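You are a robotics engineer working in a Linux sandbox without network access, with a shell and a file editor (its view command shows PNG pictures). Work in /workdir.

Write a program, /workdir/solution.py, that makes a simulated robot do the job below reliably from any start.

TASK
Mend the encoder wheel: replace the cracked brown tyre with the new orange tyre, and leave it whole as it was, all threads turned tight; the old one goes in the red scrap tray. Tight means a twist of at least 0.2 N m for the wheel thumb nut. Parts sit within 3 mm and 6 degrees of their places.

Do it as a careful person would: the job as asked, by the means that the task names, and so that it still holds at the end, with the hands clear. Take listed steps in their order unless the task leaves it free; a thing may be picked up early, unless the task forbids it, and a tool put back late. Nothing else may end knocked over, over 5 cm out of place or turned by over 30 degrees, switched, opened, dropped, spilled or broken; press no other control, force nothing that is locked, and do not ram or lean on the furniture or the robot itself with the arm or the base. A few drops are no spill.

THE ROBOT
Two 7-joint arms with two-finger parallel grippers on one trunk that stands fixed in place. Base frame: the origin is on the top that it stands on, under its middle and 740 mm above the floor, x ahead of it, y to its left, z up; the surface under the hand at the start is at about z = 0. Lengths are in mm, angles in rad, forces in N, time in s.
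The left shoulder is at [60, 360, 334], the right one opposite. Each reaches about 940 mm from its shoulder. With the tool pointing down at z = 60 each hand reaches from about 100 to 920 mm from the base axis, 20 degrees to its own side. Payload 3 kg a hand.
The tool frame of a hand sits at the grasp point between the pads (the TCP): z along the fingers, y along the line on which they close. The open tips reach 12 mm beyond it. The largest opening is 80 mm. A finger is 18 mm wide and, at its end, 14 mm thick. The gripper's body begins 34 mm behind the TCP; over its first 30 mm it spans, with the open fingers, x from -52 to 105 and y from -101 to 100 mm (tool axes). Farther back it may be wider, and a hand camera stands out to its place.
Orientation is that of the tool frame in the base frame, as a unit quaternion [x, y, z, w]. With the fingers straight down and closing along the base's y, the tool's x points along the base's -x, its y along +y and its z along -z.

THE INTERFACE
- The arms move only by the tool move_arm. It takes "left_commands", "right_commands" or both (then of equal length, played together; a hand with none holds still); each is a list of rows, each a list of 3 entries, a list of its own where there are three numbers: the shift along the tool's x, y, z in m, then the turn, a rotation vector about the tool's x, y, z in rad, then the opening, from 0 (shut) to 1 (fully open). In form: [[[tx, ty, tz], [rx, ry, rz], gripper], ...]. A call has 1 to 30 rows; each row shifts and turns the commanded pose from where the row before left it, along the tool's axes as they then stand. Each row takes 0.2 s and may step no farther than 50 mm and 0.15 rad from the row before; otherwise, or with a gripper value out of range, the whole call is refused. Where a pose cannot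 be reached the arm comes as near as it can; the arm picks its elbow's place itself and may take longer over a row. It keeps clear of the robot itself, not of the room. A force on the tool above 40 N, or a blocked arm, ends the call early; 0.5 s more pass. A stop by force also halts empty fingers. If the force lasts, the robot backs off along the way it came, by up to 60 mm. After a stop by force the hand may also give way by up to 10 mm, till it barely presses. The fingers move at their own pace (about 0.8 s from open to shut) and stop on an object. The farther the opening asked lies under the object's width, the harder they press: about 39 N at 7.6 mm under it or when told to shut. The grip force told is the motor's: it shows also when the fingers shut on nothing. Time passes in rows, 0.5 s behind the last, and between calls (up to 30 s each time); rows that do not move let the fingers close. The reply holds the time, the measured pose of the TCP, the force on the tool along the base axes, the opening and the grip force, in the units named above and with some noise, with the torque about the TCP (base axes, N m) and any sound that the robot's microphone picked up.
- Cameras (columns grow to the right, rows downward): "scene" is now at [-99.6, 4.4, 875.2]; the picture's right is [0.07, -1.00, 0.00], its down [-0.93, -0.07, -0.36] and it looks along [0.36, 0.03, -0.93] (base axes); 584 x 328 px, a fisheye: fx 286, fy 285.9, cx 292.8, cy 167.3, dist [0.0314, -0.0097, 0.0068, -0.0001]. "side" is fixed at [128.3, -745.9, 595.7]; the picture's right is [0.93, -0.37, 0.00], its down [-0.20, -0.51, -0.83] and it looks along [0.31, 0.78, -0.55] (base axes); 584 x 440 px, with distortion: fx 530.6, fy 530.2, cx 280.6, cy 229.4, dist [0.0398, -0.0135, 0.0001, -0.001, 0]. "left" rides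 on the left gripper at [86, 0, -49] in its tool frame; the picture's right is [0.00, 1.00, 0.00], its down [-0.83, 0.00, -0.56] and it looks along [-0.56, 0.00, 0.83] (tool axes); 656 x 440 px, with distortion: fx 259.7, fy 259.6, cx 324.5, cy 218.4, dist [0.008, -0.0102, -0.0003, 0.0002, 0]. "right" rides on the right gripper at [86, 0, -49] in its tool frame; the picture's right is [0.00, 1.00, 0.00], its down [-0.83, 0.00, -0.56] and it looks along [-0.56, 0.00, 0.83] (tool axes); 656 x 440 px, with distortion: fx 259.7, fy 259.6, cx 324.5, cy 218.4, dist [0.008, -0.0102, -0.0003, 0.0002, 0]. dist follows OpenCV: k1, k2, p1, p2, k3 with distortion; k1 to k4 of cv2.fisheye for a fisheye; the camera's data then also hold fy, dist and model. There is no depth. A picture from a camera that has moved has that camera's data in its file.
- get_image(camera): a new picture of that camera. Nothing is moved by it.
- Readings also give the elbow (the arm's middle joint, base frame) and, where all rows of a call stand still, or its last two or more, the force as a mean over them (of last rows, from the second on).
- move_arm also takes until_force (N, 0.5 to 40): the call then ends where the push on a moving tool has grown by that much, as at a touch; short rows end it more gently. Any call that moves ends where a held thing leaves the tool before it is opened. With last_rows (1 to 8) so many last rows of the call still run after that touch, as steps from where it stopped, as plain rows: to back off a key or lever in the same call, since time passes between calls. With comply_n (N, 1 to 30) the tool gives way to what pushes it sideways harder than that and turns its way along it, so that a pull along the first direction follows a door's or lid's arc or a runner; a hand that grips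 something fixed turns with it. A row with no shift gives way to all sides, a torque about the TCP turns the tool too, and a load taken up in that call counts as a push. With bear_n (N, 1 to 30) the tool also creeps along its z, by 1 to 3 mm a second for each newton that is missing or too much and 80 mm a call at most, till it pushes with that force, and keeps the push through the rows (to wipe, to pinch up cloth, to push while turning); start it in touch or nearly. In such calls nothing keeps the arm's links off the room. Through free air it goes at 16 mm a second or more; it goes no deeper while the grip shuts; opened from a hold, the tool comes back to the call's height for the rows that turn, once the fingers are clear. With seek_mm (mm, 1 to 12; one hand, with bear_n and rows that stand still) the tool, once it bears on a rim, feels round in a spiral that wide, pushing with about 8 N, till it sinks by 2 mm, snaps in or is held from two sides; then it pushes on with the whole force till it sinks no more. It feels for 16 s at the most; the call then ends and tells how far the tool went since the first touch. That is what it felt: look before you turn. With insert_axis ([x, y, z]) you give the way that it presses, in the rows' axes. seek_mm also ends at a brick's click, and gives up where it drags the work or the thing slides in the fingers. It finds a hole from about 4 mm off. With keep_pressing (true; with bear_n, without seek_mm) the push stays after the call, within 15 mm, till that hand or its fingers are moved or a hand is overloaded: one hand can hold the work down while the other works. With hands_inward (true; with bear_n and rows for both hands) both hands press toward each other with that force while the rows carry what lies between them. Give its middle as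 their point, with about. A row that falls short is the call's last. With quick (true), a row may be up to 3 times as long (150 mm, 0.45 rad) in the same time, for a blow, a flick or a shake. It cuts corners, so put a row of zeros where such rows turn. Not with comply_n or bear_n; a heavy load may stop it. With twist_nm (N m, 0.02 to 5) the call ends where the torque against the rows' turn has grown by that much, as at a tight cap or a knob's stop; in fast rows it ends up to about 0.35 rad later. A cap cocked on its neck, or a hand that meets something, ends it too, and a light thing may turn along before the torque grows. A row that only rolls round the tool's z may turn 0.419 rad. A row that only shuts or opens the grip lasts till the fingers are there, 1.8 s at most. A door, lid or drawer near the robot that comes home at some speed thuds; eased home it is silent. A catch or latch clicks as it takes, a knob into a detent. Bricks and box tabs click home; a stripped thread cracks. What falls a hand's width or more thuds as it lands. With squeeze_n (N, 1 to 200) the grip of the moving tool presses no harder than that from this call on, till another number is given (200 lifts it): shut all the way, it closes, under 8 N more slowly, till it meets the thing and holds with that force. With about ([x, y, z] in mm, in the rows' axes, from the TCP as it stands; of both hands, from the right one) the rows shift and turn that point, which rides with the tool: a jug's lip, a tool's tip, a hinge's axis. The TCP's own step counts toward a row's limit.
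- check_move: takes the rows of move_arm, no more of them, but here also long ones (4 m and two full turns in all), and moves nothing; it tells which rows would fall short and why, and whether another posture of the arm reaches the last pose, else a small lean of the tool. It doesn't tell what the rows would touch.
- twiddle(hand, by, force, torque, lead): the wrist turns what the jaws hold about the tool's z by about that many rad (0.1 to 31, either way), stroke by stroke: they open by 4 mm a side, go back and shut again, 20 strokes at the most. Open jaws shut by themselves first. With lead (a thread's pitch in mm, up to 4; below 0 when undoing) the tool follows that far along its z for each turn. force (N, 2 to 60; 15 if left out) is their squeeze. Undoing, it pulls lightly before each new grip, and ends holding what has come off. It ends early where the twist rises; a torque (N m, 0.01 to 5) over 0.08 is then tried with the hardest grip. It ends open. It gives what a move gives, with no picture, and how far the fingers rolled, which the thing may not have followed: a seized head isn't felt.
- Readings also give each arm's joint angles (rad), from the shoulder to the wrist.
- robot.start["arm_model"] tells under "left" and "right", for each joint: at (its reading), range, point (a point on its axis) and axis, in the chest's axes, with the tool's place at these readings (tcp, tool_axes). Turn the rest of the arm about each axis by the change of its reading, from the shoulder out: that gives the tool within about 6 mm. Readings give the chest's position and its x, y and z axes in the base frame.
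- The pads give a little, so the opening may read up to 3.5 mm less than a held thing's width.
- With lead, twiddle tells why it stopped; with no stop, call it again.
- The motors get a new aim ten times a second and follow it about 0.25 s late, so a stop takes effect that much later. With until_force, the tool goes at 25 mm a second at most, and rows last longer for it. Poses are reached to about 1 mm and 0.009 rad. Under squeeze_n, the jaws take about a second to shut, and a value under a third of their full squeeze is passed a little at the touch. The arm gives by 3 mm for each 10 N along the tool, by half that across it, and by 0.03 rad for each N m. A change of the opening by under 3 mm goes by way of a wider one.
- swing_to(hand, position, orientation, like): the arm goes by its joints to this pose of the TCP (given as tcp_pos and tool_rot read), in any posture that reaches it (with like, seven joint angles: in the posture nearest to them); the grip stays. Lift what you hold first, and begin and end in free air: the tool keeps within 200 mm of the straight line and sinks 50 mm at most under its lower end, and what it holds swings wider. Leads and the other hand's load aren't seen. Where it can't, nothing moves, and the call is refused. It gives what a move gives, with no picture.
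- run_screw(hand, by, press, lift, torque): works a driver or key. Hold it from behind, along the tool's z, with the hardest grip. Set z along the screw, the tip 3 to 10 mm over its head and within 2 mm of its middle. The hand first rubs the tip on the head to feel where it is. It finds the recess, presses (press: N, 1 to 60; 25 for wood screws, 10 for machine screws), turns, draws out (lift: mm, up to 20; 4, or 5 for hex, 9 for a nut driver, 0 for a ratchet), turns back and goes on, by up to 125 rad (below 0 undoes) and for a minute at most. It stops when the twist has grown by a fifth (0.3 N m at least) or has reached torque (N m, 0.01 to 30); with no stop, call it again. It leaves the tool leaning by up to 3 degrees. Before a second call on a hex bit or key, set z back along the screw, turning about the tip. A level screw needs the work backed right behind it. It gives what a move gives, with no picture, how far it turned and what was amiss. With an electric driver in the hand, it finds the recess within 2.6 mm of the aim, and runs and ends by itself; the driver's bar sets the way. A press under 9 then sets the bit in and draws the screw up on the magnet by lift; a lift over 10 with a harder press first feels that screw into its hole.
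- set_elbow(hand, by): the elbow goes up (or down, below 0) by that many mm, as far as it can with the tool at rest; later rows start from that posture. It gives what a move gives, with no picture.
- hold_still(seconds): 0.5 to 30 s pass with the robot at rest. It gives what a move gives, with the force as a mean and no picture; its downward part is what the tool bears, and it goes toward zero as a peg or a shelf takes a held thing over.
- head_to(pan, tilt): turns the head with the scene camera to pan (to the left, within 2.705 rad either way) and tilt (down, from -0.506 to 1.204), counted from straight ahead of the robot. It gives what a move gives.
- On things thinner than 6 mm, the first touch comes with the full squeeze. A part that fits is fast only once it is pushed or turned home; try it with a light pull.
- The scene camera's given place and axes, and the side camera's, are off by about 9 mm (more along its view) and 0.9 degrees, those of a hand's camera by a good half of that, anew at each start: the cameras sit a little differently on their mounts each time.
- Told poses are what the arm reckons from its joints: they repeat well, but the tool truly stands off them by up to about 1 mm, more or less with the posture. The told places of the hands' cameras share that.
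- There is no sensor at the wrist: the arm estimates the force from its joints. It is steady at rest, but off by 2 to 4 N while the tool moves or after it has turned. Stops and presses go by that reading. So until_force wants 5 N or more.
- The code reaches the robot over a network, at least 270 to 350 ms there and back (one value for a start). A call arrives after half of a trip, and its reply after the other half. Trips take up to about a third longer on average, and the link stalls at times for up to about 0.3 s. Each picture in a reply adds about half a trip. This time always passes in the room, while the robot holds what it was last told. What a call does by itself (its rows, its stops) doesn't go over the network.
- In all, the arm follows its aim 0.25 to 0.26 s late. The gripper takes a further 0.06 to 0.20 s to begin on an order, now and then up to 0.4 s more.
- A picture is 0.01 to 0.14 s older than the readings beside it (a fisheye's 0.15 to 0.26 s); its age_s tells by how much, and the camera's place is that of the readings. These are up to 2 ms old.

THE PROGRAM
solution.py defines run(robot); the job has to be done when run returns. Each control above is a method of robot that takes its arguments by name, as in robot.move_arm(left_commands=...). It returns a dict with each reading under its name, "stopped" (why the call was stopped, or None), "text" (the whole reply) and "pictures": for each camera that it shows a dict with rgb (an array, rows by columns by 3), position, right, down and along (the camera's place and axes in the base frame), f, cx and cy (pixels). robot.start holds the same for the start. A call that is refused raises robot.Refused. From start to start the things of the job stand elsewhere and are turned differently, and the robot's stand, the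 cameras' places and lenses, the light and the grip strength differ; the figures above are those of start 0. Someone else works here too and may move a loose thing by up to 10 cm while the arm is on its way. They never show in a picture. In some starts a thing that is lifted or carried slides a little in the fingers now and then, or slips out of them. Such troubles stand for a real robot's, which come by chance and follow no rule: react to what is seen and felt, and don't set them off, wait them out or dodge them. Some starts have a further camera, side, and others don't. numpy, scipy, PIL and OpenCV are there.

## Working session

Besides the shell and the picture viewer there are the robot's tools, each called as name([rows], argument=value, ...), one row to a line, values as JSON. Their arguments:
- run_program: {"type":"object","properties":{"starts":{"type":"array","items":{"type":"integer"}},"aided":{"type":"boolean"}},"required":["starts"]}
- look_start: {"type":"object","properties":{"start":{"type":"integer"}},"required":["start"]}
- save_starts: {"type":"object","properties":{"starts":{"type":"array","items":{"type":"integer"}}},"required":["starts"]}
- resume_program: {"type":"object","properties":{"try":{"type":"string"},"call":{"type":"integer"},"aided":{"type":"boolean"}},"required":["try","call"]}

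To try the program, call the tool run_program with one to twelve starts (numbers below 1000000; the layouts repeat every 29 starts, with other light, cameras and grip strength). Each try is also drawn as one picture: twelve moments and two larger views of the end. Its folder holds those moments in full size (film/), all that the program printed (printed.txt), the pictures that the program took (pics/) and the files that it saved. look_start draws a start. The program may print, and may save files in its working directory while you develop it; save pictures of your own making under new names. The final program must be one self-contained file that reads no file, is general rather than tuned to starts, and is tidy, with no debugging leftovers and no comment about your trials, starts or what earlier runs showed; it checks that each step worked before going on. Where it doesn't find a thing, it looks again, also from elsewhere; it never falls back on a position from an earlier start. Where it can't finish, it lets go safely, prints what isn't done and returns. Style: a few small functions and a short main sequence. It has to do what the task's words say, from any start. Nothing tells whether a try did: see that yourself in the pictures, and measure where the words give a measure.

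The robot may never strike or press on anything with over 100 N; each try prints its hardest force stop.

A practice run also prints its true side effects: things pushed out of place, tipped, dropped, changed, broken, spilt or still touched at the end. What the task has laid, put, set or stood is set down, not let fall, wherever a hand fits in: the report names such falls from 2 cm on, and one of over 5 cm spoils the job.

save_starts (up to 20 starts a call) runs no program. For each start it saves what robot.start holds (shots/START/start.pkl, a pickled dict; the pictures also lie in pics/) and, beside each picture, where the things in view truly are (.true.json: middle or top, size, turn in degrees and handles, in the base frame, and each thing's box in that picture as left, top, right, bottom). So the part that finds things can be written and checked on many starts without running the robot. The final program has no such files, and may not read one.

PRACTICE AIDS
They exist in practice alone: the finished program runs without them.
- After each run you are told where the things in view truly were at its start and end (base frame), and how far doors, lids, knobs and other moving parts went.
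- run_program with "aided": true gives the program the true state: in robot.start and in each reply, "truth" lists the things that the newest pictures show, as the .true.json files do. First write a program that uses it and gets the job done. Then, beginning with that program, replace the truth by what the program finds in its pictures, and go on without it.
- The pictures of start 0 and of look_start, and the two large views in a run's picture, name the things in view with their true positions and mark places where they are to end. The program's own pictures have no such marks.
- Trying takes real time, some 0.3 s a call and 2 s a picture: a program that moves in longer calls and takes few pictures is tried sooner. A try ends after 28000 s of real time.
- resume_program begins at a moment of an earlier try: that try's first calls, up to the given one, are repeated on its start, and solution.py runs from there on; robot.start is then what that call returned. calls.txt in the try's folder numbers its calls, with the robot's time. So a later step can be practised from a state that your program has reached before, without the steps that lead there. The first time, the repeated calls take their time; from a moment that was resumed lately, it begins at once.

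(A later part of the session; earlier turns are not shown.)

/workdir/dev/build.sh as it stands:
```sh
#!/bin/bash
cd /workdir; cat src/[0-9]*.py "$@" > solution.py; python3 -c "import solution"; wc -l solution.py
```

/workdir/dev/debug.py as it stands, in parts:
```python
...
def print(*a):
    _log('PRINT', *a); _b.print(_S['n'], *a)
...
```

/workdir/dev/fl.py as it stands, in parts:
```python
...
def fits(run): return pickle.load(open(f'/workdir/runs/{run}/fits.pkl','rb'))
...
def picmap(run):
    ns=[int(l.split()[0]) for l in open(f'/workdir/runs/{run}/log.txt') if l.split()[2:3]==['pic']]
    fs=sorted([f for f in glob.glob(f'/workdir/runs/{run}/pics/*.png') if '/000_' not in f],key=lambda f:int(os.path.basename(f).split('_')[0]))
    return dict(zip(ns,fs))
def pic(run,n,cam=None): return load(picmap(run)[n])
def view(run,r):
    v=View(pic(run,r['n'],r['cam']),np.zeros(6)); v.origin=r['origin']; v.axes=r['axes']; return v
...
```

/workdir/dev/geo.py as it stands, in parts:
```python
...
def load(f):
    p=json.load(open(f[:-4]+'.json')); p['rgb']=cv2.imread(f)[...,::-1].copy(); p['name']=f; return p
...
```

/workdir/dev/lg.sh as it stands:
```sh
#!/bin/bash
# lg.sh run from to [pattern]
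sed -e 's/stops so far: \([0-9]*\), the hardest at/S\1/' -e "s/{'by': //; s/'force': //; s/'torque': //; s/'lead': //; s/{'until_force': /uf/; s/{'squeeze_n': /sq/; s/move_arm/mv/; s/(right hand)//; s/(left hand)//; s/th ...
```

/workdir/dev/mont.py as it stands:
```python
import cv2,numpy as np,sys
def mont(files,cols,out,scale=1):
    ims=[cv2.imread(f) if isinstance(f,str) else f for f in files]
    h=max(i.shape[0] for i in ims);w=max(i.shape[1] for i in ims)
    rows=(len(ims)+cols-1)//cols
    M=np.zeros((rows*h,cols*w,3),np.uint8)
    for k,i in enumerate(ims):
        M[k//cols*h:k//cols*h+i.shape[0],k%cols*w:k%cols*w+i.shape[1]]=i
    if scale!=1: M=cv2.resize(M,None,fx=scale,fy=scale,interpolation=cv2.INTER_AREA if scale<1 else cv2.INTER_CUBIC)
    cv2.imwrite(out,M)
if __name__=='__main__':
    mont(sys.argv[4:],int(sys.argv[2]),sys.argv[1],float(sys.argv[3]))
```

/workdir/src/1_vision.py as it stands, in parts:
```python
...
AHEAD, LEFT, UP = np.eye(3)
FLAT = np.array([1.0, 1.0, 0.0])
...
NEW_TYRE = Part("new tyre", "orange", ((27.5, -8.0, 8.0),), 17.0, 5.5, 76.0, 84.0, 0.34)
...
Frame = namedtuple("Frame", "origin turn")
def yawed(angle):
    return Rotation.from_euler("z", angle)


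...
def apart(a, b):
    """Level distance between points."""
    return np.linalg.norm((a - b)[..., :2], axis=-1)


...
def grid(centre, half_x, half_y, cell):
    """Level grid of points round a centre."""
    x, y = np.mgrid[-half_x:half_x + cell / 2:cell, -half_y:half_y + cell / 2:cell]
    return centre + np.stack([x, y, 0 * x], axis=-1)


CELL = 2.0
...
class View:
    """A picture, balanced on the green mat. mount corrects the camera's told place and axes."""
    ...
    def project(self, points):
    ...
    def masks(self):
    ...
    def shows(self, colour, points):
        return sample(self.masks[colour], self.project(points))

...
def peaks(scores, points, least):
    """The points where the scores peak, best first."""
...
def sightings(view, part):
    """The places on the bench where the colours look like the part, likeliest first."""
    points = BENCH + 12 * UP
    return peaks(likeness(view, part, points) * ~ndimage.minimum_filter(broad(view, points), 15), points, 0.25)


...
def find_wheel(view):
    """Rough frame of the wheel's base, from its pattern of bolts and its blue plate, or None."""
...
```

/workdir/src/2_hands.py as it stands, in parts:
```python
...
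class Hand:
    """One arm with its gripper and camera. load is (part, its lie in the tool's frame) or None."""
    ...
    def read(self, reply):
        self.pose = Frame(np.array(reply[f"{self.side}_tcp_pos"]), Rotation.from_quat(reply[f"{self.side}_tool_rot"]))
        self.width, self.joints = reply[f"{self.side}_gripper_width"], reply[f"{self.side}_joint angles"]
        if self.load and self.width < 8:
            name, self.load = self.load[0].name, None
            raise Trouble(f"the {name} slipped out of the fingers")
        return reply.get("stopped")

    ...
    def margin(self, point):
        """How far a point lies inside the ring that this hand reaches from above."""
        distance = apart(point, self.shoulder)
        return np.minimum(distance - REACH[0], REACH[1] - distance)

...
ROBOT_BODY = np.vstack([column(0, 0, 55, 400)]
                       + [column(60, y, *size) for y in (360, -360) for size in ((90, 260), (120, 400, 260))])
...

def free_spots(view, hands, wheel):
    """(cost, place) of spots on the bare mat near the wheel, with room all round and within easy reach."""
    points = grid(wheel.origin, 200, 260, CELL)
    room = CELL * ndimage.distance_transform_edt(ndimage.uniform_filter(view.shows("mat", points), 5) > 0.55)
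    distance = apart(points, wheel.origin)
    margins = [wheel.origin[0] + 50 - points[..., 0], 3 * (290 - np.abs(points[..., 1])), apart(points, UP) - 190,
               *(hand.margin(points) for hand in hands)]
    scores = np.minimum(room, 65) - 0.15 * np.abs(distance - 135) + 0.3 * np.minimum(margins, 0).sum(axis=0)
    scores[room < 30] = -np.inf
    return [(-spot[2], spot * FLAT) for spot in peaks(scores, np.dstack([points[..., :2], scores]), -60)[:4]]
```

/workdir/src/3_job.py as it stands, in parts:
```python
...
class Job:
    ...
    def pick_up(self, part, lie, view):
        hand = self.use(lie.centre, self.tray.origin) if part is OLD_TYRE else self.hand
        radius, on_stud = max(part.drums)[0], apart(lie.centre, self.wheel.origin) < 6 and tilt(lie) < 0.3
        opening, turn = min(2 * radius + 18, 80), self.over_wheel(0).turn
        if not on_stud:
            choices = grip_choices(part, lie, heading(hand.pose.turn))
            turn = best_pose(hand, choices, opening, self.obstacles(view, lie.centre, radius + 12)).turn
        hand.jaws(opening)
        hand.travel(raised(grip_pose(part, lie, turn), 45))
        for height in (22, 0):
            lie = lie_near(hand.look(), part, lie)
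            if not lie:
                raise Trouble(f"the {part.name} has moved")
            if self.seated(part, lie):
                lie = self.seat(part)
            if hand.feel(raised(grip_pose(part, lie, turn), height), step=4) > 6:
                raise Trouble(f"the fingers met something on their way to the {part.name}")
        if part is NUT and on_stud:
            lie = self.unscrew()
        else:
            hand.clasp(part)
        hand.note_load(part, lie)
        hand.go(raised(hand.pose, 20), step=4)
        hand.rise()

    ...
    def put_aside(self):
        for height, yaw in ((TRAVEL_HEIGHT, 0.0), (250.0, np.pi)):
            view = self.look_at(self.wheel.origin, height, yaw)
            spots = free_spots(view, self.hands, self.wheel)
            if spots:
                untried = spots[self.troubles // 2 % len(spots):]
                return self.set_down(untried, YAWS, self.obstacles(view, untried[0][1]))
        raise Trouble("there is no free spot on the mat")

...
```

```bash
cd /workdir && W=230 dev/lg.sh 046_start6000 264 270 'mv|FIT.*near' ; echo; W=230 dev/lg.sh 046_start6000 293 480 ' uf' ; echo; W=230 dev/lg.sh 046_start6174 265 275 'mv'; python3 - <<'E'
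import sys; sys.argv=['x']; sys.path.insert(0,'/workdir/dev')
from fl import *
ims=[cv2.imread(picmap('046_start6000')[n]) for n in picmap('046_start6000') if 266<=n<=270 or 390<=n<=395]
print(len(ims)); cv2.imwrite('/workdir/dev/a.png',np.hstack([ims[0],ims[-1]]))
E
```

```text
264 466 mv r 1 sq200} [147.9, 165.5, 150.4] yaw 1.57 [ 0. -0.] w 72.8 g 0.1 F [0.4, 0.3, 1] Tz -0.12 j [ 1.1 0.2 0.3 2.3 -0.1 0.6 -0.1]
266 469 mv r 6 [152, 261.3, 150.8] yaw 1.83 [-0.11 0.45] w 72.8 g 0.0 F [-2.2, -1.8, -0.8] Tz -0.16 j [ 0.9 0.5 0.5 2.2 0. 0.1 -0.5]
267 470 mv r 4 [152.3, 261.5, 63.8] yaw 1.83 [-0.12 0.45] w 72.8 g 0.1 F [-0.7, 0.3, 0.3] Tz -0.15 j [ 1. 0.7 0.4 2.2 -0. -0.1 -0.6]
268 470 FIT fit_any_way<lie_near new tyre [153. 262.62 8.98] [0. 0.] up q 0.63
268 470 FIT fit_any_way<lie_near new tyre [152.94 262.87 8.87] [ 0. -0.] up q 0.63
269 475 mv r 7 uf7} [152.7, 262.5, 49.3] yaw 1.83 [-0.12 0.45] w 72.8 g 0.0 F [0.3, -1.9, -0.4] Tz 0.03 j [ 0.4 1.1 1. 2. -1.6 0.4 0.5]
270 477 mv r 4 [152.5, 261.8, 149.7] yaw 1.83 [-0.12 0.45] w 72.8 g 0.0 F [-0.5, -1.8, -1.1] Tz 0.03 j [ 0.2 1. 1.2 2.1 -1.4 0.5 0.4]

297 504 mv r 7 uf7} [152.2, 262.4, 49.3] yaw 1.90 [-0.15 0.44] w 72.8 g 0.1 F [1.3, -1.1, 1.6] Tz 0.13 j [ 1. 0.7 0.5 2.1 0.2 -0.1 -0.9]
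321 528 mv r 7 uf7} [154, 264.4, 63.1] yaw 1.97 [-0.18 0.43] w 72.8 g 0.0 F [0, 0.1, -0.1] Tz 0.0 j [ 0.3 1.2 1. 2. -1.5 0.5 0.2]
364 569 mv r 7 uf7} [155.3, 264.6, 57.2] yaw 2.82 [-0.44 0.15] w 72.8 g 0.0 F [0.4, -0.8, -0.7] Tz 0.01 j [ 0.2 1.7 1.4 1.8 -1.4 1.1 -0.9]
393 600 mv r 7 uf7} [153.3, 262.3, 39.4] yaw 1.84 [-0.13 0.44] w 72.8 g 0.0 F [-0.4, 0.3, -0.1] Tz -0.03 j [ 1. 0.7 0.4 2.1 -0.2 -0.1 -0.4]
395 602 mv r 6 uf7} [153.3, 262.3, 39.1] yaw 1.84 [-0.13 0.44] w 72.8 g 0.1 F [-0.2, -0.1, 0.1] Tz -0.04 j [ 1. 0.7 0.4 2.1 -0.2 -0.1 -0.4]
419 625 mv r 7 uf7} [153.1, 263, 42.5] yaw 1.91 [-0.15 0.43] w 72.8 g 0.0 F [-0.1, -0.1, -0.7] Tz -0.09 j [ 0.3 1.3 1.1 2. -1.7 0.6 0.4]
421 628 mv r 7 uf7} [152.7, 262.7, 31.6] yaw 1.91 [-0.16 0.44] w 72.8 g 0.1 F [0, -0.4, 0.6] Tz 0.13 j [ 0.1 1.7 1.3 2. -1.9 0.9 0.3]
475 682 mv r 7 uf7} [153.3, 262.8, 39.1] yaw 2.05 [-0.21 0.41] w 72.8 g 0.0 F [-0.2, 0.1, 0.3] Tz -0.02 j [ 0.9 0.8 0.5 2.1 0.2 0. -1. ]
477 687 mv r 6 uf7} [152.3, 263.7, 20.9] yaw 2.05 [-0.21 0.41] w 72.8 g 0.0 F [-0.4, 0.1, -0.5] Tz -0.06 j [ 0.4 1.1 0.8 1.9 -1.4 0.3 0.1] the right forearm leant on something, up to 17 N stops so far: 1 stopped in row 6 : the arm

265 451 mv r 1 sq200} [143.6, 163.9, 149.6] yaw 1.57 [-0. -0.] w 72.9 g 0.1 F [-2.4, -5, 3.4] Tz 0.31 j [ 1.1 0.2 0.3 2.3 -0.1 0.6 -0.1]
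267 458 mv r 14 [152.9, 262, 150.7] yaw 2.88 [-0.44 0.13] w 72.9 g 0.0 F [-4.8, -7.8, 3.6] Tz -0.07 j [ 0.2 1.7 1.6 1.8 -1.3 1.3 -0.9]
268 460 mv r 4 [152.3, 260.6, 63.2] yaw 2.88 [-0.45 0.12] w 72.9 g 0.1 F [-5, -6, 3] Tz 0.09 j [ 0.2 1.7 1.4 1.8 -1.3 1.1 -1. ]
270 463 mv r 7 uf7} [153.9, 264.4, 39.2] yaw 2.87 [-0.44 0.12] w 72.9 g 0.0 F [-0.9, -0.3, 1.1] Tz 0.11 j [ 0.3 1.5 1.2 1.8 -1.1 0.9 -1.1]
272 466 mv r 6 uf7} [153.8, 264, 16.6] yaw 2.87 [-0.44 0.12] w 72.9 g 0.1 F [0.8, 0.2, -0.1] Tz 0.06 j [ 0.3 1.5 1.2 1.8 -1.1 0.9 -1.1]
273 468 mv r 1 sq200} [153.7, 263.9, 16.7] yaw 2.88 [-0.45 0.12] w 54.7 g 43.0 F [0.8, 0.5, -1.2] Tz -0.12 j [ 0.3 1.5 1.2 1.8 -1.1 0.9 -1.1]
274 470 mv r 6 [154.2, 263.6, 36.6] yaw 2.88 [-0.44 0.12] w 54.7 g 42.8 F [0.6, 0.8, -1.6] Tz -0.29 j [ 0.3 1.4 1.2 1.8 -1.1 0.9 -1.1]
275 473 mv r 10 [154.2, 263, 149.8] yaw 2.88 [-0.44 0.12] w 54.7 g 42.9 F [0.4, -0.4, -1.2] Tz -0.26 j [ 0.2 1.3 1.4 1.9 -0.9 1. -1.1]
3
```

View /workdir/dev/a.png

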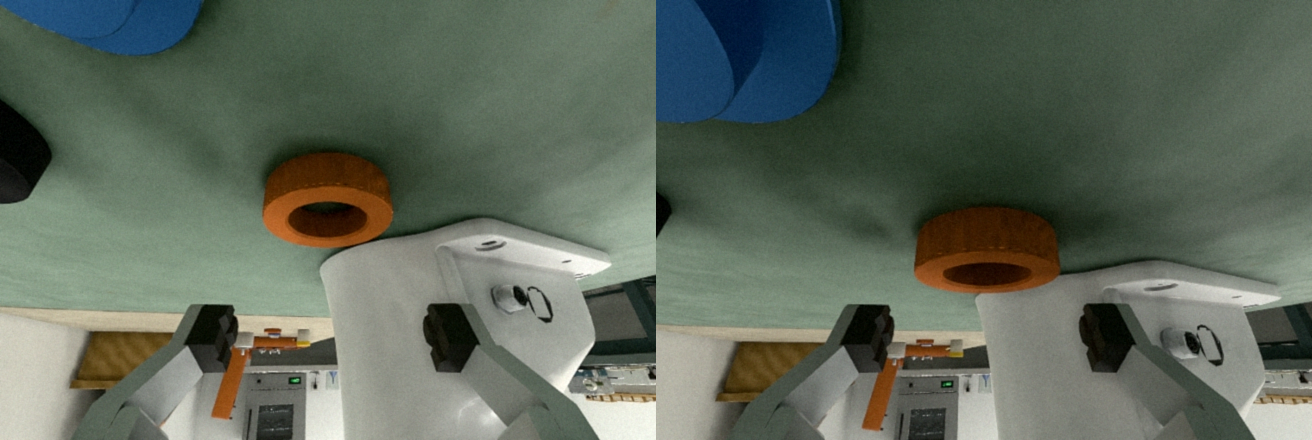

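```bash
cd /workdir && for n in 269 297 321 364 395 421 477; do grep "^$n [0-9]* move_arm" runs/046_start6000/log.txt | sed 's/.*Tz [-0-9.]* j/j/' | cut -c1-420; done; echo; grep -l "leant" runs/*/log.txt; grep -h -o "the [a-z]* [a-z ]* leant[^N]*N" runs/0[2-4]*/log.txt | sort | uniq -c; grep "leant" runs/02[5-9]*/log.txt runs/03*/log.txt runs/04*/log.txt | cut -c1-250
```

```text
j [ 0.4  1.1  1.   2.  -1.6  0.4  0.5]
j [ 1.   0.7  0.5  2.1  0.2 -0.1 -0.9]
j [ 0.3  1.2  1.   2.  -1.5  0.5  0.2]
j [ 0.2  1.7  1.4  1.8 -1.4  1.1 -0.9]
j [ 1.   0.7  0.4  2.1 -0.2 -0.1 -0.4]
j [ 0.1  1.7  1.3  2.  -1.9  0.9  0.3]
j [ 0.4  1.1  0.8  1.9 -1.4  0.3  0.1] the right forearm leant on something, up to 17 N stops so far: 1 stopped in row 6 (right hand): the arm was blocked (forearm on something outside); the commanded pose is now the measured one

runs/024_start19/log.txt
runs/046_start6000/log.txt
      1 the right forearm leant on something, up to 17 N
      1 the right forearm leant on something, up to 34 N
runs/046_start6000/log.txt:477 687 move_arm r 6 {'until_force': 7} [152.3, 263.7, 20.9] yaw 2.05 [-0.21  0.41] w 72.8 g 0.0 F [-0.4, 0.1, -0.5] Tz -0.06 j [ 0.4  1.1  0.8  1.9 -1.4  0.3  0.1] the right forearm leant on something, up to 17 N stops so 
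```

```bash
cd /workdir && python3 - <<'E'
import pickle
st=pickle.load(open('shots/0/start.pkl','rb'))
m=st['arm_model']['right']
print(type(m), m.keys() if isinstance(m,dict) else '')
for k,v in m.items():
    if isinstance(v,list) and isinstance(v[0],dict):
        for j in v: print(j)
    else: print(k,v)
E
for r in 033_start229 034_start229 038_start316 $(ls runs | grep -E '_start26$'); do [ -f runs/$r/log.txt ] && { echo == $r; awk '/>>> pick_up new tyre/{c++} c==1' runs/$r/log.txt | grep -E "POSE pick_up|until_force|PRINT" | head -4 | cut -c1-200; }; done; grep "^26[0-2] " runs/046_start6000/log.txt | cut -c1-200;  grep -E "^2(5[0-9]) " runs/046_start6000/log.txt | cut -c1-160
```

```text
<class 'dict'> dict_keys(['at', 'range', 'point', 'axis', 'slides', 'tcp', 'tool_axes'])
at [0.04782, -0.42028, 0.06178, 2.56965, 0.03002, 0.99152, 0.08849]
range [[-2.86234, 2.86234], [-1.72788, 1.72788], [-2.86234, 2.86234], [0.10472, 3.03687], [-2.86234, 2.86234], [-0.57596, 3.12414], [-3.64774, 2.07694]]
point [[60.0, -360.0, 0.0], [60.0, -360.0, 0.0], [-68.8, -366.2, 288.5], [6.1, -357.5, 322.1], [371.0, -322.9, 181.0], [371.0, -322.9, 181.0], [458.6, -315.2, 74.0]]
axis [[0.0, 0.0, 1.0], [-0.0478, 0.9989, 0.0], [-0.4075, -0.0195, 0.913], [-0.1039, 0.9943, -0.0252], [0.8337, 0.0733, -0.5473], [-0.0876, 0.9962, -0.0001], [0.0001, -0.0001, -1.0]]
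slides [False, False, False, False, False, False, False]
tcp [458.6, -315.2, -26.0]
tool_axes [[-1.0, 0.0007, -0.0001], [0.0007, 1.0, -0.0001], [0.0001, -0.0001, -1.0]]
== 033_start229
253 416 POSE pick_up right [151.11 261.23  20.07] yaw 2.62 [-0.4   0.23 -0.89] clear -2 strain 0 cpu 0.1
259 429 move_arm r 7 {'until_force': 7} [152.6, 263.5, 38.9] yaw 2.63 [-0.41  0.23] w 73.0 g 0.0 F [0.0, -0.5, 1.2] Tz -0.05 j [ 0.7  0.8  0.6  2.   0.1  0.4 -1.5]
261 432 move_arm r 6 {'until_force': 7} [152.3, 263.7, 15.6] yaw 2.61 [-0.4   0.23] w 73.0 g 0.1 F [-0.2, 0.9, 0.8] Tz -0.04 j [ 0.8  0.9  0.6  1.9  0.1  0.4 -1.5]
275 459 move_arm r 8 {'until_force': 7} [251.3, 115.1, 24.3] yaw -2.62 [-0.4  -0.23] w 53.6 g 36.8 F [1.0, -0.8, -0.6] Tz -0.03 j [ 1.   0.6  0.1  2.   0.2  0.9 -2.7]
== 015_start26
== 021_start26
281 479 POSE pick_up right [152.69 260.37  18.27] yaw 2.36 [-0.33  0.33 -0.89] clear 7 strain 0 cpu 0.1
287 493 move_arm r 7 {'until_force': 7} [151.8, 263.0, 37.7] yaw 2.36 [-0.33  0.33] w 72.6 g 0.1 F [0.3, 0.2, -0.2] Tz -0.06 j [ 0.8  0.8  0.6  2.   0.1  0.2 -1.3]
289 496 move_arm r 6 {'until_force': 7} [152.8, 263.4, 16.1] yaw 2.36 [-0.33  0.33] w 72.6 g 0.0 F [-0.1, 1.1, -0.5] Tz 0.18 j [ 0.8  0.9  0.6  2.   0.1  0.2 -1.3]
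292 501 PRINT Trouble: the new tyre slipped out of the fingers
260 462 check_move right hand would fall short: row 5, 6 (row 5: the arm would meet the robot's body; short by 11.0 mm and 0.0 rad; no clear posture 
261 462 check_move right hand would fall short: row 2, 3, 4, 5, 6 (row 2: the arm would meet the other arm; short by 78.0 mm and 0.0 rad; no clear po
262 462 check_move right hand would fall short: row 5, 6 (row 5: the arm would meet the robot's body; short by 11.0 mm and 0.0 rad; no clear posture 
250 451 check_move right hand would fall short: row 8, 9 (row 8: the arm would meet the other arm; short by 95.0 mm and 0.0 rad; another posture of t
251 451 check_move right hand would fall short: row 7, 8 (row 7: the arm would meet the other arm; short by 97.0 mm and 0.0 rad; another posture of t
252 451 check_move right hand would fall short: row 8, 9 (row 8: the arm would meet the other arm; short by 97.0 mm and 0.0 rad; another posture of t
253 451 check_move right hand would fall short: row 8, 9 (row 8: the arm would meet the other arm; short by 97.0 mm and 0.0 rad; another posture of t
254 451 POSE vantage right [146.43 164.37 150.  ] yaw 1.57 [ 0.  0. -1.] clear 22 strain 0 cpu 0.1
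256 458 move_arm r 14  [145.2, 162.9, 461.1] yaw 1.58 [0. 0.] w 52.8 g 0.0 F [0.5, -0.9, 0.0] Tz -0.23 j [ 1.1 -0.1  0.3  1.9  0.   1.4 -0.2]
257 459 move_arm r 1  [146.9, 164.1, 459.8] yaw 1.57 [-0.01  0.  ] w 52.8 g 0.1 F [0.0, -0.6, 0.0] Tz -0.03 j [ 1.1 -0.1  0.3  1.9  0.   1.4 -0.2]
258 462 move_arm r 13  [147.8, 165.6, 150.1] yaw 1.57 [ 0. -0.] w 52.8 g 0.0 F [0.4, 0.5, 1.6] Tz -0.08 j [ 1.1  0.2  0.3  2.3 -0.1  0.6 -0.1]
259 462 pic right
259 462 FIT fit_any_way<lie_among new tyre [152.5  261.49  10.65] [0. 0.] up q 0.59
259 462 FIT fit_any_way<lie_among new tyre [152.54 262.15  10.05] [-0. -1.] up q 0.59
259 462 FIT fit_any_way<lie_among new tyre [152.99 266.79   5.22] [25. 38.] DOWN q 0.36
259 462 FIT fit_any_way<lie_among new tyre [152.74 267.45  18.1 ] [ 2. 88.] up q 0.54
259 462 >>> pick_up new tyre
```

```bash
cd /workdir && python3 - <<'E'
p='src/2_hands.py'; s=open(p).read()
old=s[s.index('def free_spots'):]
new='''def free_spots(view, hands, wheel, tyre):
    """(cost, place) of roomy spots on the bare mat near the wheel, in easy reach and out of the new tyre's way."""
    points = grid(wheel.origin, 200, 260, CELL)
    room = CELL * ndimage.distance_transform_edt(ndimage.uniform_filter(view.shows("mat", points), 5) > 0.55)
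    distance = apart(points, wheel.origin)
    margins = [wheel.origin[0] + 50 - points[..., 0], 3 * (290 - np.abs(points[..., 1])), apart(points, UP) - 190,
               *(hand.margin(points) for hand in hands)]
    if apart(ROBOT_BODY, tyre).min() < 70:
        margins.append(2 * (apart(points, tyre) - 170))
    scores = np.minimum(room, 65) - 0.15 * np.abs(distance - 135) + 0.3 * np.minimum(margins, 0).sum(axis=0)
    scores[room < 30] = -np.inf
    return [(-spot[2], spot * FLAT) for spot in peaks(scores, np.dstack([points[..., :2], scores]), -60)[:4]]
'''
open(p,'w').write(s.replace(old,new))
p='src/3_job.py'; s=open(p).read()
s=s.replace("free_spots(view, self.hands, self.wheel)","free_spots(view, self.hands, self.wheel, self.places[NEW_TYRE])"); open(p,'w').write(s)
E
cat > dev/sp.py <<'E'
import sys; sys.argv=['x']; sys.path.insert(0,'/workdir/dev')
from fl import *
class R: pass
r=R(); r.start=pickle.load(open('/workdir/shots/0/start.pkl','rb')); hands=[Hand(r,'right'),Hand(r,'left')]
for d in sorted(glob.glob('/workdir/runs/03[589]_start3??'),key=lambda d:int(d[-3:])%29):
    f=sorted(x for x in glob.glob(d+'/pics/*_scene.png') if '/000_' not in x)[0]
    v=View(load(f),np.zeros(6)); w=find_wheel(v); t=sightings(v,NEW_TYRE)[0]
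    true=np.array([round((w.origin[0]-20)/50)*50+20,round(w.origin[1]/50)*50,0]); e=w.origin-true; t=t-e; w=Frame(true*1.0,w.turn)
    gap=apart(ROBOT_BODY,t).min()
    if gap>85: continue
    out=[]
    for tyre in (true,t):
        v=View(load(f),np.zeros(6)); v.origin=v.origin-e
        for rad in (15,26,30):
            sp=free_spots(v,hands,w,tyre)
            if not sp: out.append(None); continue
            c,p=sp[0]; out.append('(%d,%d)%d'%(p[0],p[1],-c))
            a=np.linspace(0,6.28,20); ring=p+rad*np.c_[np.cos(a),np.sin(a),0*a]
            cv2.fillConvexPoly(v.masks['mat'],v.project(ring).round().astype(np.int32),0)
        out.append('|')
    print(int(d[-3:])%29,true[:2],t[:2].round(),'gap %d'%gap,*out)
E
python3 dev/sp.py; for f in runs/025*/log.txt runs/03[34]*/log.txt runs/046*/log.txt; do n=${f#*start}; n=${n%/*}; echo "$((n%29)) $(awk '/>>> pick_up new tyre/{c++} c==1' $f | grep -E "POSE pick_up" | head -1 | cut -d' ' -f5- | sed 's/strain.*//')"; done | sort -n | grep -v -- "-1.\] clear [1-9][0-9]"
```

```text
3 [220 100] [ 64. 196.] gap 45 (168,-36)57 (322,194)48 (320,-2)48 | (168,-36)57 (322,194)48 (320,-2)48 |
4 [270 -50] [154. 202.] gap 63 (286,84)64 (182,56)64 (162,-68)56 | (286,84)64 (168,32)58 (162,-68)56 |
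5 [220  50] [224. 256.] gap 74 (170,-86)59 (304,166)51 (320,-54)48 | (170,-86)59 (304,166)51 (320,-54)48 |
7 [270 -50] [138. 190.] gap 67 (270,86)64 (182,60)64 (158,-66)56 | (274,86)64 (166,22)56 (158,-72)55 |
11 [270 -50] [160. 190.] gap 77 (254,84)64 (180,50)63 (166,-68)57 | (254,84)64 (180,50)63 (166,-68)57 |
16 [270  50] [226. 272.] gap 68 (318,184)63 (180,-64)63 (158,66)56 | (180,-64)63 (158,66)56 (356,162)51 |
17 [270 -50] [134. 252.] gap 12 (286,84)64 (182,58)64 (160,-66)56 | (286,84)64 (182,58)64 (160,-66)56 |
24 [220  50] [206. 262.] gap 55 (168,-86)58 (302,164)53 (316,-54)50 | (168,-86)58 (316,-54)50 (324,138)48 |
26 [170  50] [146. 262.] gap 11 (268,-50)49 (274,136)48 (184,-68)45 | (268,-50)49 (274,136)48 (184,-68)45 |
28 [270 200] [216. 390.] gap 38 (194,78)63 (198,-4)52 (366,98)50 | (194,78)63 (198,-4)52 (366,98)50 |
3 right [ 67.66 196.68  18.68] yaw 1.83 [-0.08  0.29 -0.96] clear 14 
3 right [ 67.94 196.22  18.36] yaw 1.84 [-0.08  0.29 -0.96] clear 14 
4 right [157.13 202.3   18.77] yaw -0.00 [-0.43  0.   -0.9 ] clear 5 
7 right [138.39 182.89  18.4 ] yaw 1.83 [-0.07  0.29 -0.96] clear 17 
8 right [305.64 382.89  18.83] yaw 1.83 [-0.08  0.29 -0.96] clear 16 
8 right [305.7  382.99  18.88] yaw 1.31 [ 0.08  0.29 -0.96] clear 16 
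10 left [186.76 -19.29  16.87] yaw 0.26 [ 0.  0. -1.] clear 6 
11 right [161.05 200.    19.63] yaw -0.26 [-0.42  0.11 -0.9 ] clear 14 
12 right [311.82 -77.82  16.78] yaw 2.36 [-0.  0. -1.] clear 9 
24 right [208.35 262.64  16.33] yaw 2.61 [-0.  0. -1.] clear 3 
25 left [199.31 -40.16  16.77] yaw -1.57 [-0. -0. -1.] clear 7 
26 right [151.11 261.23  20.07] yaw 2.62 [-0.4   0.23 -0.89] clear -2 
26 right [152.5  261.49  18.95] yaw 1.83 [-0.12  0.45 -0.89] clear -3 
26 right [152.7  261.13  18.46] yaw 2.88 [-0.45  0.12 -0.89] clear -6 
27 right [291.48 268.81  16.14] yaw 1.57 [ 0.  0. -1.] clear 7 
28 right [218.51 335.27  18.06] yaw 3.14 [-0.3   0.   -0.96] clear 15 
28 right [219.29 335.97  18.52] yaw 2.62 [-0.26  0.15 -0.96] clear 13 
28 right [219.58 335.68  17.81] yaw 3.14 [-0.3   0.   -0.96] clear 15 
28 right [220.14 335.29  18.64] yaw 2.62 [-0.26  0.15 -0.96] clear 14 
28 right [220.38 335.85  18.17] yaw -3.14 [-0.3  -0.   -0.96] clear 15 
28 right [220.5  336.38  18.13] yaw -3.14 [-0.3  -0.   -0.96] clear 15 
```

```bash
cd /workdir && cat > dev/sp2.py <<'E'
import sys,re; sys.argv=['x']; sys.path.insert(0,'/workdir/dev')
from fl import *
class R: pass
r=R(); r.start=pickle.load(open('/workdir/shots/0/start.pkl','rb')); hands=[Hand(r,'right'),Hand(r,'left')]
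runs=[os.path.basename(d) for p in ('025','033','034','046') for d in glob.glob(f'/workdir/runs/{p}_*')]
seen=set(); ims=[]
for run in sorted(runs,key=lambda d:(int(d.split('start')[1])%29,-int(d[:3]))):
    lay=int(run.split('start')[1])%29
    if lay in seen: continue
    seen.add(lay)
    F=fits(run); m=F['mounts'][0]; w=Frame(m['wheel'],yawed(m['yaw']))
    t=[x for x in F['fits'] if x['part']=='new tyre' and x['q']>0.45][0]['lie'][0]
    gap=apart(ROBOT_BODY,t).min()
    if gap>85: continue
    L=open(f'/workdir/runs/{run}/log.txt').read().split('>>> put_aside')[1:3]
    out=[]
    for seg in L:
        n=int(re.search(r'(\d+) \d+ pic',seg).group(1)); v=View(pic(run,n),m['mount'])
        for tyre in (w.origin+200*AHEAD,t):
            c,p=free_spots(v,hands,w,tyre)[0]; out.append('(%d,%d)%d'%(p[0],p[1],-c))
        out.append('|')
        if lay==26: ims.append(np.vstack([v.picture['rgb'][...,::-1],np.dstack([v.masks['mat']*255]*3).astype(np.uint8)]))
    print(lay,w.origin[:2].round(),t[:2].round(),'gap %d'%gap,*out)
cv2.imwrite('/workdir/dev/a.png',np.hstack(ims))
E
python3 dev/sp2.py
```

```text
3 [220. 100.] [ 68. 197.] gap 45 (175,-33)49 (175,-33)49 | (317,-7)44 (317,-7)44 |
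4 [270. -50.] [157. 202.] gap 65 (269,94)63 (289,94)63 | (343,76)49 (343,76)49 |
5 [220.  51.] [228. 255.] gap 78 (170,-85)52 (170,-85)52 | (170,-85)53 (170,-85)53 |
7 [269. -50.] [138. 183.] gap 74 (269,94)63 (269,94)63 | (211,72)48 (211,72)48 |
11 [269. -50.] [161. 200.] gap 69 (269,94)63 (295,92)63 | (209,74)51 (341,76)49 |
24 [219.  50.] [208. 263.] gap 57 (175,-84)52 (175,-84)52 | (175,-84)51 (175,-84)51 |
26 [171.  50.] [153. 261.] gap 15 (284,121)45 (284,121)45 | (190,-74)40 (190,-74)40 |
28 [270. 150.] [219. 336.] gap 41 (221,16)57 (221,16)57 | (315,290)48 (365,260)44 |
```

View /workdir/dev/a.png

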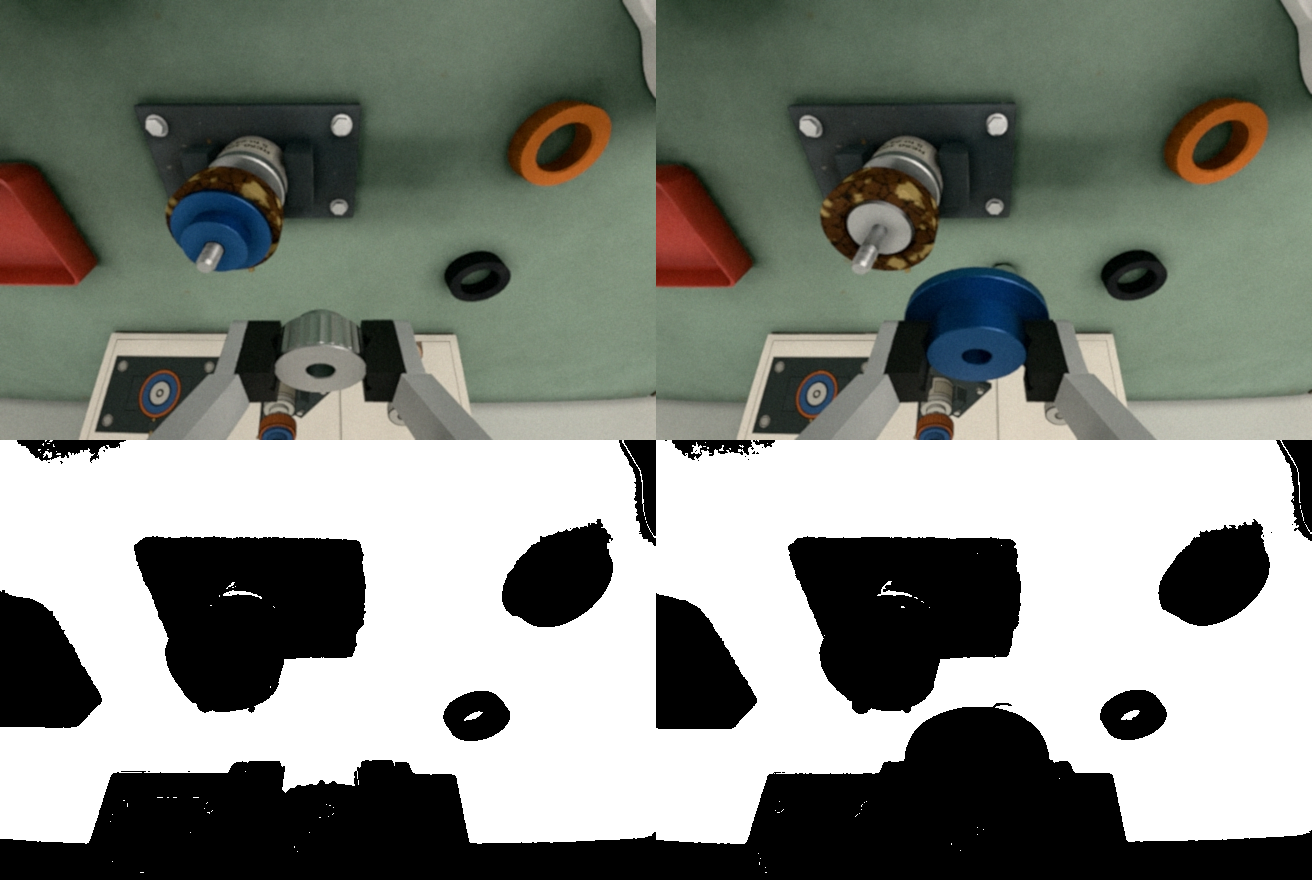

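```bash
cd /workdir && python3 - <<'E'
p='src/2_hands.py'; s=open(p).read()
old='''    """(cost, place) of roomy spots on the bare mat near the wheel, in easy reach and out of the new tyre's way."""
'''
new='''    """(cost, place) of roomy spots on the mat, in easy reach and off the way to a tyre that lies beside the robot."""
'''
assert old in s; s=s.replace(old,new).replace("tyre).min() < 70:","tyre).min() < 30:"); open(p,'w').write(s)
p='src/3_job.py'; s=open(p).read()
old='the fingers met something on their way to the {part.name}'
assert old in s; s=s.replace(old,'the fingers did not get down to the {part.name}'); open(p,'w').write(s)
E
dev/build.sh; awk 'length>120' solution.py; dev/build.sh dev/debug.py; python3 -c "print([n%29 for n in (6000,6029,6058,6087,6116,6020,6049,6078,31415,271828,555001,777013)])"
```

```text
1112 solution.py
1184 solution.py
[26, 26, 26, 26, 26, 17, 17, 17, 8, 11, 28, 16]
```

run_program(starts=[6000,6029,6058,6087,6116,6020,6049,6078,31415,271828,555001,777013])

```text
start 6000: the program ran to its end; ended at 985 s after 544 calls; force stops 0; side effects: none; picture: runs/047_start6000/film.png
truly, at the start (base frame, mm): new orange tyre middle [152.0, 264.0, 8.0], turned -99.0 degrees; blue side plate middle [170.0, 50.0, 91.0], turned -90.0 degrees; wheel thumb nut middle [170.0, 50.0, 105.0], turned -90.0 degrees; cracked brown tyre middle [170.0, 50.0, 76.0], turned -90.0 degrees; scrap top [220.0, -185.0, 4.0], turned -90.0 degrees; leaflet middle [483.0, 49.0, 133.0], turned -91.0 degrees; smooth black tyre middle [285.0, 250.0, 8.0], turned -90.0 degrees; red scrap tray middle [220.0, -185.0, 14.0], turned -90.0 degrees
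truly, at the end (base frame, mm): new orange tyre middle [170.0, 50.0, 76.0], turned 145.0 degrees; blue side plate middle [170.0, 50.0, 91.0], turned -94.0 degrees; wheel thumb nut middle [170.0, 50.0, 105.0], turned -163.0 degrees; cracked brown tyre middle [220.0, -185.0, 12.0], turned -89.0 degrees; scrap top [220.0, -185.0, 4.0], turned -90.0 degrees
272 Trouble: the new tyre is held aslant
284 Trouble: something is in the way of the new tyre
378 Trouble: the thumb nut has moved
544 The wheel has its new tyre, the nut is tight, and the old tyre is in the tray.

start 6029: the program ran to its end; ended at 912 s after 505 calls; force stops 0; side effects: none; picture: runs/047_start6029/film.png
truly, at the start (base frame, mm): new orange tyre middle [152.0, 264.0, 8.0], turned -99.0 degrees; blue side plate middle [170.0, 50.0, 91.0], turned -90.0 degrees; wheel thumb nut middle [170.0, 50.0, 105.0], turned -90.0 degrees; cracked brown tyre middle [170.0, 50.0, 76.0], turned -90.0 degrees; scrap top [220.0, -185.0, 4.0], turned -90.0 degrees; leaflet middle [483.0, 49.0, 133.0], turned -91.0 degrees; smooth black tyre middle [285.0, 250.0, 8.0], turned -90.0 degrees; red scrap tray middle [220.0, -185.0, 14.0], turned -90.0 degrees
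truly, at the end (base frame, mm): new orange tyre middle [170.0, 50.0, 76.0], turned 105.0 degrees; blue side plate middle [170.0, 51.0, 91.0], turned -78.0 degrees; wheel thumb nut middle [170.0, 50.0, 105.0], turned -80.0 degrees; cracked brown tyre middle [218.0, -185.0, 12.0], turned -89.0 degrees; scrap top [220.0, -185.0, 4.0], turned -90.0 degrees
272 Trouble: the new tyre is held aslant
505 The wheel has its new tyre, the nut is tight, and the old tyre is in the tray.

start 6058: the program ran to its end; ended at 970 s after 512 calls; force stops 0; side effects: none; picture: runs/047_start6058/film.png
truly, at the start (base frame, mm): new orange tyre middle [152.0, 264.0, 8.0], turned -99.0 degrees; blue side plate middle [170.0, 50.0, 91.0], turned -90.0 degrees; wheel thumb nut middle [170.0, 50.0, 105.0], turned -90.0 degrees; cracked brown tyre middle [170.0, 50.0, 76.0], turned -90.0 degrees; scrap top [220.0, -185.0, 4.0], turned -90.0 degrees; leaflet middle [483.0, 49.0, 133.0], turned -91.0 degrees; smooth black tyre middle [285.0, 250.0, 8.0], turned -90.0 degrees
truly, at the end (base frame, mm): new orange tyre middle [170.0, 50.0, 76.0], turned 105.0 degrees; blue side plate middle [170.0, 50.0, 91.0], turned -108.0 degrees; wheel thumb nut middle [170.0, 50.0, 105.0], turned 156.0 degrees; cracked brown tyre middle [217.0, -186.0, 12.0], turned -90.0 degrees; scrap top [220.0, -186.0, 4.0], turned -90.0 degrees
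271 Trouble: the new tyre is held aslant
512 The wheel has its new tyre, the nut is tight, and the old tyre is in the tray.

start 6087: the program ran to its end; ended at 931 s after 516 calls; force stops 0; side effects: none; picture: runs/047_start6087/film.png
truly, at the start (base frame, mm): new orange tyre middle [152.0, 264.0, 8.0], turned -99.0 degrees; blue side plate middle [170.0, 50.0, 91.0], turned -90.0 degrees; wheel thumb nut middle [170.0, 50.0, 105.0], turned -90.0 degrees; cracked brown tyre middle [170.0, 50.0, 76.0], turned -90.0 degrees; scrap top [220.0, -185.0, 4.0], turned -90.0 degrees; leaflet middle [483.0, 49.0, 133.0], turned -91.0 degrees; smooth black tyre middle [285.0, 250.0, 8.0], turned -90.0 degrees
truly, at the end (base frame, mm): new orange tyre middle [170.0, 50.0, 76.0], turned 150.0 degrees; blue side plate middle [170.0, 50.0, 91.0], turned -102.0 degrees; wheel thumb nut middle [170.0, 50.0, 105.0], turned 112.0 degrees; cracked brown tyre middle [218.0, -184.0, 12.0], turned -90.0 degrees; scrap top [220.0, -185.0, 4.0], turned -90.0 degrees
285 Trouble: the new tyre is held aslant
516 The wheel has its new tyre, the nut is tight, and the old tyre is in the tray.

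start 6116: the program ran to its end; ended at 973 s after 541 calls; force stops 0; side effects: none; picture: runs/047_start6116/film.png
truly, at the start (base frame, mm): new orange tyre middle [152.0, 264.0, 8.0], turned -99.0 degrees; blue side plate middle [170.0, 50.0, 91.0], turned -90.0 degrees; wheel thumb nut middle [170.0, 50.0, 105.0], turned -90.0 degrees; cracked brown tyre middle [170.0, 50.0, 76.0], turned -90.0 degrees; scrap top [220.0, -185.0, 4.0], turned -90.0 degrees; leaflet middle [483.0, 49.0, 133.0], turned -91.0 degrees; smooth black tyre middle [285.0, 250.0, 8.0], turned -90.0 degrees
truly, at the end (base frame, mm): new orange tyre middle [170.0, 50.0, 76.0], turned 80.0 degrees; blue side plate middle [170.0, 50.0, 91.0], turned -92.0 degrees; wheel thumb nut middle [170.0, 50.0, 105.0], turned 141.0 degrees; cracked brown tyre middle [219.0, -185.0, 12.0], turned -90.0 degrees; scrap top [220.0, -185.0, 4.0], turned -90.0 degrees
282 Trouble: the new tyre is held aslant
314 Trouble: the new tyre is held aslant
541 The wheel has its new tyre, the nut is tight, and the old tyre is in the tray.

start 6020: the program ran to its end; ended at 908 s after 495 calls; force stops 0; side effects: none; picture: runs/047_start6020/film.png
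truly, at the start (base frame, mm): new orange tyre middle [135.0, 250.0, 8.0], turned -122.0 degrees; blue side plate middle [270.0, -50.0, 91.0], turned -90.0 degrees; wheel thumb nut middle [270.0, -50.0, 105.0], turned -90.0 degrees; cracked brown tyre middle [270.0, -50.0, 76.0], turned -90.0 degrees; scrap top [320.0, -285.0, 4.0], turned -90.0 degrees; leaflet middle [573.0, 21.0, 133.0], turned -93.0 degrees; smooth black tyre middle [385.0, 150.0, 8.0], turned -90.0 degrees; red scrap tray middle [320.0, -285.0, 14.0], turned -90.0 degrees; core tube middle [365.0, -565.0, 26.0], turned -90.0 degrees
truly, at the end (base frame, mm): new orange tyre middle [271.0, -50.0, 76.0], turned -37.0 degrees; blue side plate middle [270.0, -50.0, 91.0], turned -108.0 degrees; wheel thumb nut middle [270.0, -50.0, 105.0], turned -11.0 degrees; cracked brown tyre middle [320.0, -285.0, 12.0], turned -90.0 degrees; scrap top [320.0, -285.0, 4.0], turned -90.0 degrees
269 Trouble: the new tyre is held aslant
495 The wheel has its new tyre, the nut is tight, and the old tyre is in the tray.

start 6049: the program ran to its end; ended at 891 s after 513 calls; force stops 0; side effects: none; picture: runs/047_start6049/film.png
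truly, at the start (base frame, mm): new orange tyre middle [135.0, 250.0, 8.0], turned -122.0 degrees; blue side plate middle [270.0, -50.0, 91.0], turned -90.0 degrees; wheel thumb nut middle [270.0, -50.0, 105.0], turned -90.0 degrees; cracked brown tyre middle [270.0, -50.0, 76.0], turned -90.0 degrees; scrap top [320.0, -285.0, 4.0], turned -90.0 degrees; leaflet middle [573.0, 20.0, 133.0], turned -93.0 degrees; smooth black tyre middle [385.0, 150.0, 8.0], turned -90.0 degrees; red scrap tray middle [320.0, -285.0, 14.0], turned -90.0 degrees; plunger needle middle [295.0, -560.0, 29.0], turned -90.0 degrees; core tube middle [365.0, -565.0, 26.0], turned -90.0 degrees
truly, at the end (base frame, mm): new orange tyre middle [270.0, -50.0, 76.0], turned -144.0 degrees; blue side plate middle [270.0, -50.0, 91.0], turned -108.0 degrees; wheel thumb nut middle [270.0, -50.0, 105.0], turned 115.0 degrees; cracked brown tyre middle [317.0, -287.0, 12.0], turned -89.0 degrees; scrap top [320.0, -286.0, 4.0], turned -90.0 degrees
255 Trouble: the fingers did not get down to the new tyre
272 Trouble: the fingers did not get down to the new tyre
289 Trouble: the new tyre is held aslant
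513 The wheel has its new tyre, the nut is tight, and the old tyre is in the tray.

start 6078: the program ran to its end; ended at 912 s after 518 calls; force stops 0; side effects: none; picture: runs/047_start6078/film.png
truly, at the start (base frame, mm): new orange tyre middle [135.0, 250.0, 8.0], turned -122.0 degrees; blue side plate middle [270.0, -50.0, 91.0], turned -90.0 degrees; wheel thumb nut middle [270.0, -50.0, 105.0], turned -90.0 degrees; cracked brown tyre middle [270.0, -50.0, 76.0], turned -90.0 degrees; scrap top [320.0, -285.0, 4.0], turned -90.0 degrees; leaflet middle [573.0, 21.0, 133.0], turned -93.0 degrees; smooth black tyre middle [385.0, 150.0, 8.0], turned -90.0 degrees; red scrap tray middle [320.0, -285.0, 14.0], turned -90.0 degrees
truly, at the end (base frame, mm): new orange tyre middle [270.0, -50.0, 76.0], turned -45.0 degrees; blue side plate middle [270.0, -50.0, 91.0], turned -106.0 degrees; wheel thumb nut middle [270.0, -50.0, 105.0], turned 96.0 degrees; cracked brown tyre middle [319.0, -286.0, 12.0], turned -90.0 degrees; scrap top [320.0, -285.0, 4.0], turned -90.0 degrees
262 Trouble: the fingers did not get down to the new tyre
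285 Trouble: the new tyre is held aslant
518 The wheel has its new tyre, the nut is tight, and the old tyre is in the tray.

start 31415: the program ran to its end; ended at 874 s after 483 calls; force stops 0; side effects: none; picture: runs/047_start31415/film.png
truly, at the start (base frame, mm): new orange tyre middle [307.0, 384.0, 8.0], turned -11.0 degrees; blue side plate middle [220.0, 100.0, 91.0], turned -90.0 degrees; wheel thumb nut middle [220.0, 100.0, 105.0], turned -90.0 degrees; cracked brown tyre middle [220.0, 100.0, 76.0], turned -90.0 degrees; scrap top [270.0, -135.0, 4.0], turned -90.0 degrees; leaflet middle [521.0, 19.0, 133.0], turned -92.0 degrees; smooth black tyre middle [335.0, 300.0, 8.0], turned -90.0 degrees
truly, at the end (base frame, mm): new orange tyre middle [220.0, 100.0, 76.0], turned -87.0 degrees; blue side plate middle [220.0, 100.0, 91.0], turned 8.0 degrees; wheel thumb nut middle [220.0, 100.0, 105.0], turned 57.0 degrees; cracked brown tyre middle [267.0, -135.0, 12.0], turned -90.0 degrees; scrap top [270.0, -135.0, 4.0], turned -90.0 degrees
150 Trouble: the side plate slipped out of the fingers
170 Trouble: the side plate slipped out of the fingers
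286 Trouble: the side plate has moved
483 The wheel has its new tyre, the nut is tight, and the old tyre is in the tray.

start 271828: the program ran to its end; ended at 792 s after 447 calls; force stops 0; side effects: none; picture: runs/047_start271828/film.png
truly, at the start (base frame, mm): new orange tyre middle [164.0, 201.0, 8.0], turned -107.0 degrees; blue side plate middle [270.0, -50.0, 91.0], turned -90.0 degrees; wheel thumb nut middle [270.0, -50.0, 105.0], turned -90.0 degrees; cracked brown tyre middle [270.0, -50.0, 76.0], turned -90.0 degrees; scrap top [320.0, -285.0, 4.0], turned -90.0 degrees; leaflet middle [548.0, -127.0, 133.0], turned -101.0 degrees
truly, at the end (base frame, mm): new orange tyre middle [270.0, -50.0, 76.0], turned 147.0 degrees; blue side plate middle [270.0, -50.0, 91.0], turned -137.0 degrees; wheel thumb nut middle [270.0, -50.0, 105.0], turned -1.0 degrees; cracked brown tyre middle [319.0, -286.0, 12.0], turned -90.0 degrees; scrap top [320.0, -285.0, 4.0], turned -90.0 degrees
447 The wheel has its new tyre, the nut is tight, and the old tyre is in the tray.

start 555001: the program ran to its end; ended at 753 s after 415 calls; force stops 0; side effects: none; picture: runs/047_start555001/film.png
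truly, at the start (base frame, mm): new orange tyre middle [220.0, 338.0, 8.0], turned 117.0 degrees; blue side plate middle [270.0, 150.0, 91.0], turned -90.0 degrees; wheel thumb nut middle [270.0, 150.0, 105.0], turned -90.0 degrees; cracked brown tyre middle [270.0, 150.0, 76.0], turned -90.0 degrees; scrap top [320.0, -85.0, 4.0], turned -90.0 degrees; leaflet middle [560.0, 88.0, 133.0], turned -92.0 degrees; smooth black tyre middle [385.0, 350.0, 8.0], turned -90.0 degrees; red scrap tray middle [320.0, -85.0, 14.0], turned -90.0 degrees
truly, at the end (base frame, mm): new orange tyre middle [270.0, 150.0, 76.0], turned -35.0 degrees; blue side plate middle [269.0, 150.0, 91.0], turned -100.0 degrees; wheel thumb nut middle [270.0, 150.0, 105.0], turned -159.0 degrees; cracked brown tyre middle [321.0, -86.0, 12.0], turned -99.0 degrees; scrap top [320.0, -85.0, 4.0], turned -90.0 degrees
415 The wheel has its new tyre, the nut is tight, and the old tyre is in the tray.

start 777013: the program ran to its end; ended at 793 s after 422 calls; force stops 1, the hardest at 40 N; side effects: none; picture: runs/047_start777013/film.png
truly, at the start (base frame, mm): new orange tyre middle [229.0, 274.0, 8.0], turned 115.0 degrees; blue side plate middle [270.0, 50.0, 91.0], turned -90.0 degrees; wheel thumb nut middle [270.0, 50.0, 105.0], turned -90.0 degrees; cracked brown tyre middle [270.0, 50.0, 76.0], turned -90.0 degrees; scrap top [320.0, -185.0, 4.0], turned -90.0 degrees; leaflet middle [579.0, -32.0, 133.0], turned -92.0 degrees; smooth black tyre middle [385.0, 250.0, 8.0], turned -90.0 degrees
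truly, at the end (base frame, mm): new orange tyre middle [270.0, 50.0, 76.0], turned -35.0 degrees; blue side plate middle [270.0, 50.0, 91.0], turned -75.0 degrees; wheel thumb nut middle [270.0, 50.0, 105.0], turned -48.0 degrees; cracked brown tyre middle [319.0, -185.0, 12.0], turned -89.0 degrees; scrap top [320.0, -185.0, 4.0], turned -90.0 degrees
244 Trouble: the side plate has moved
422 The wheel has its new tyre, the nut is tight, and the old tyre is in the tray.
```

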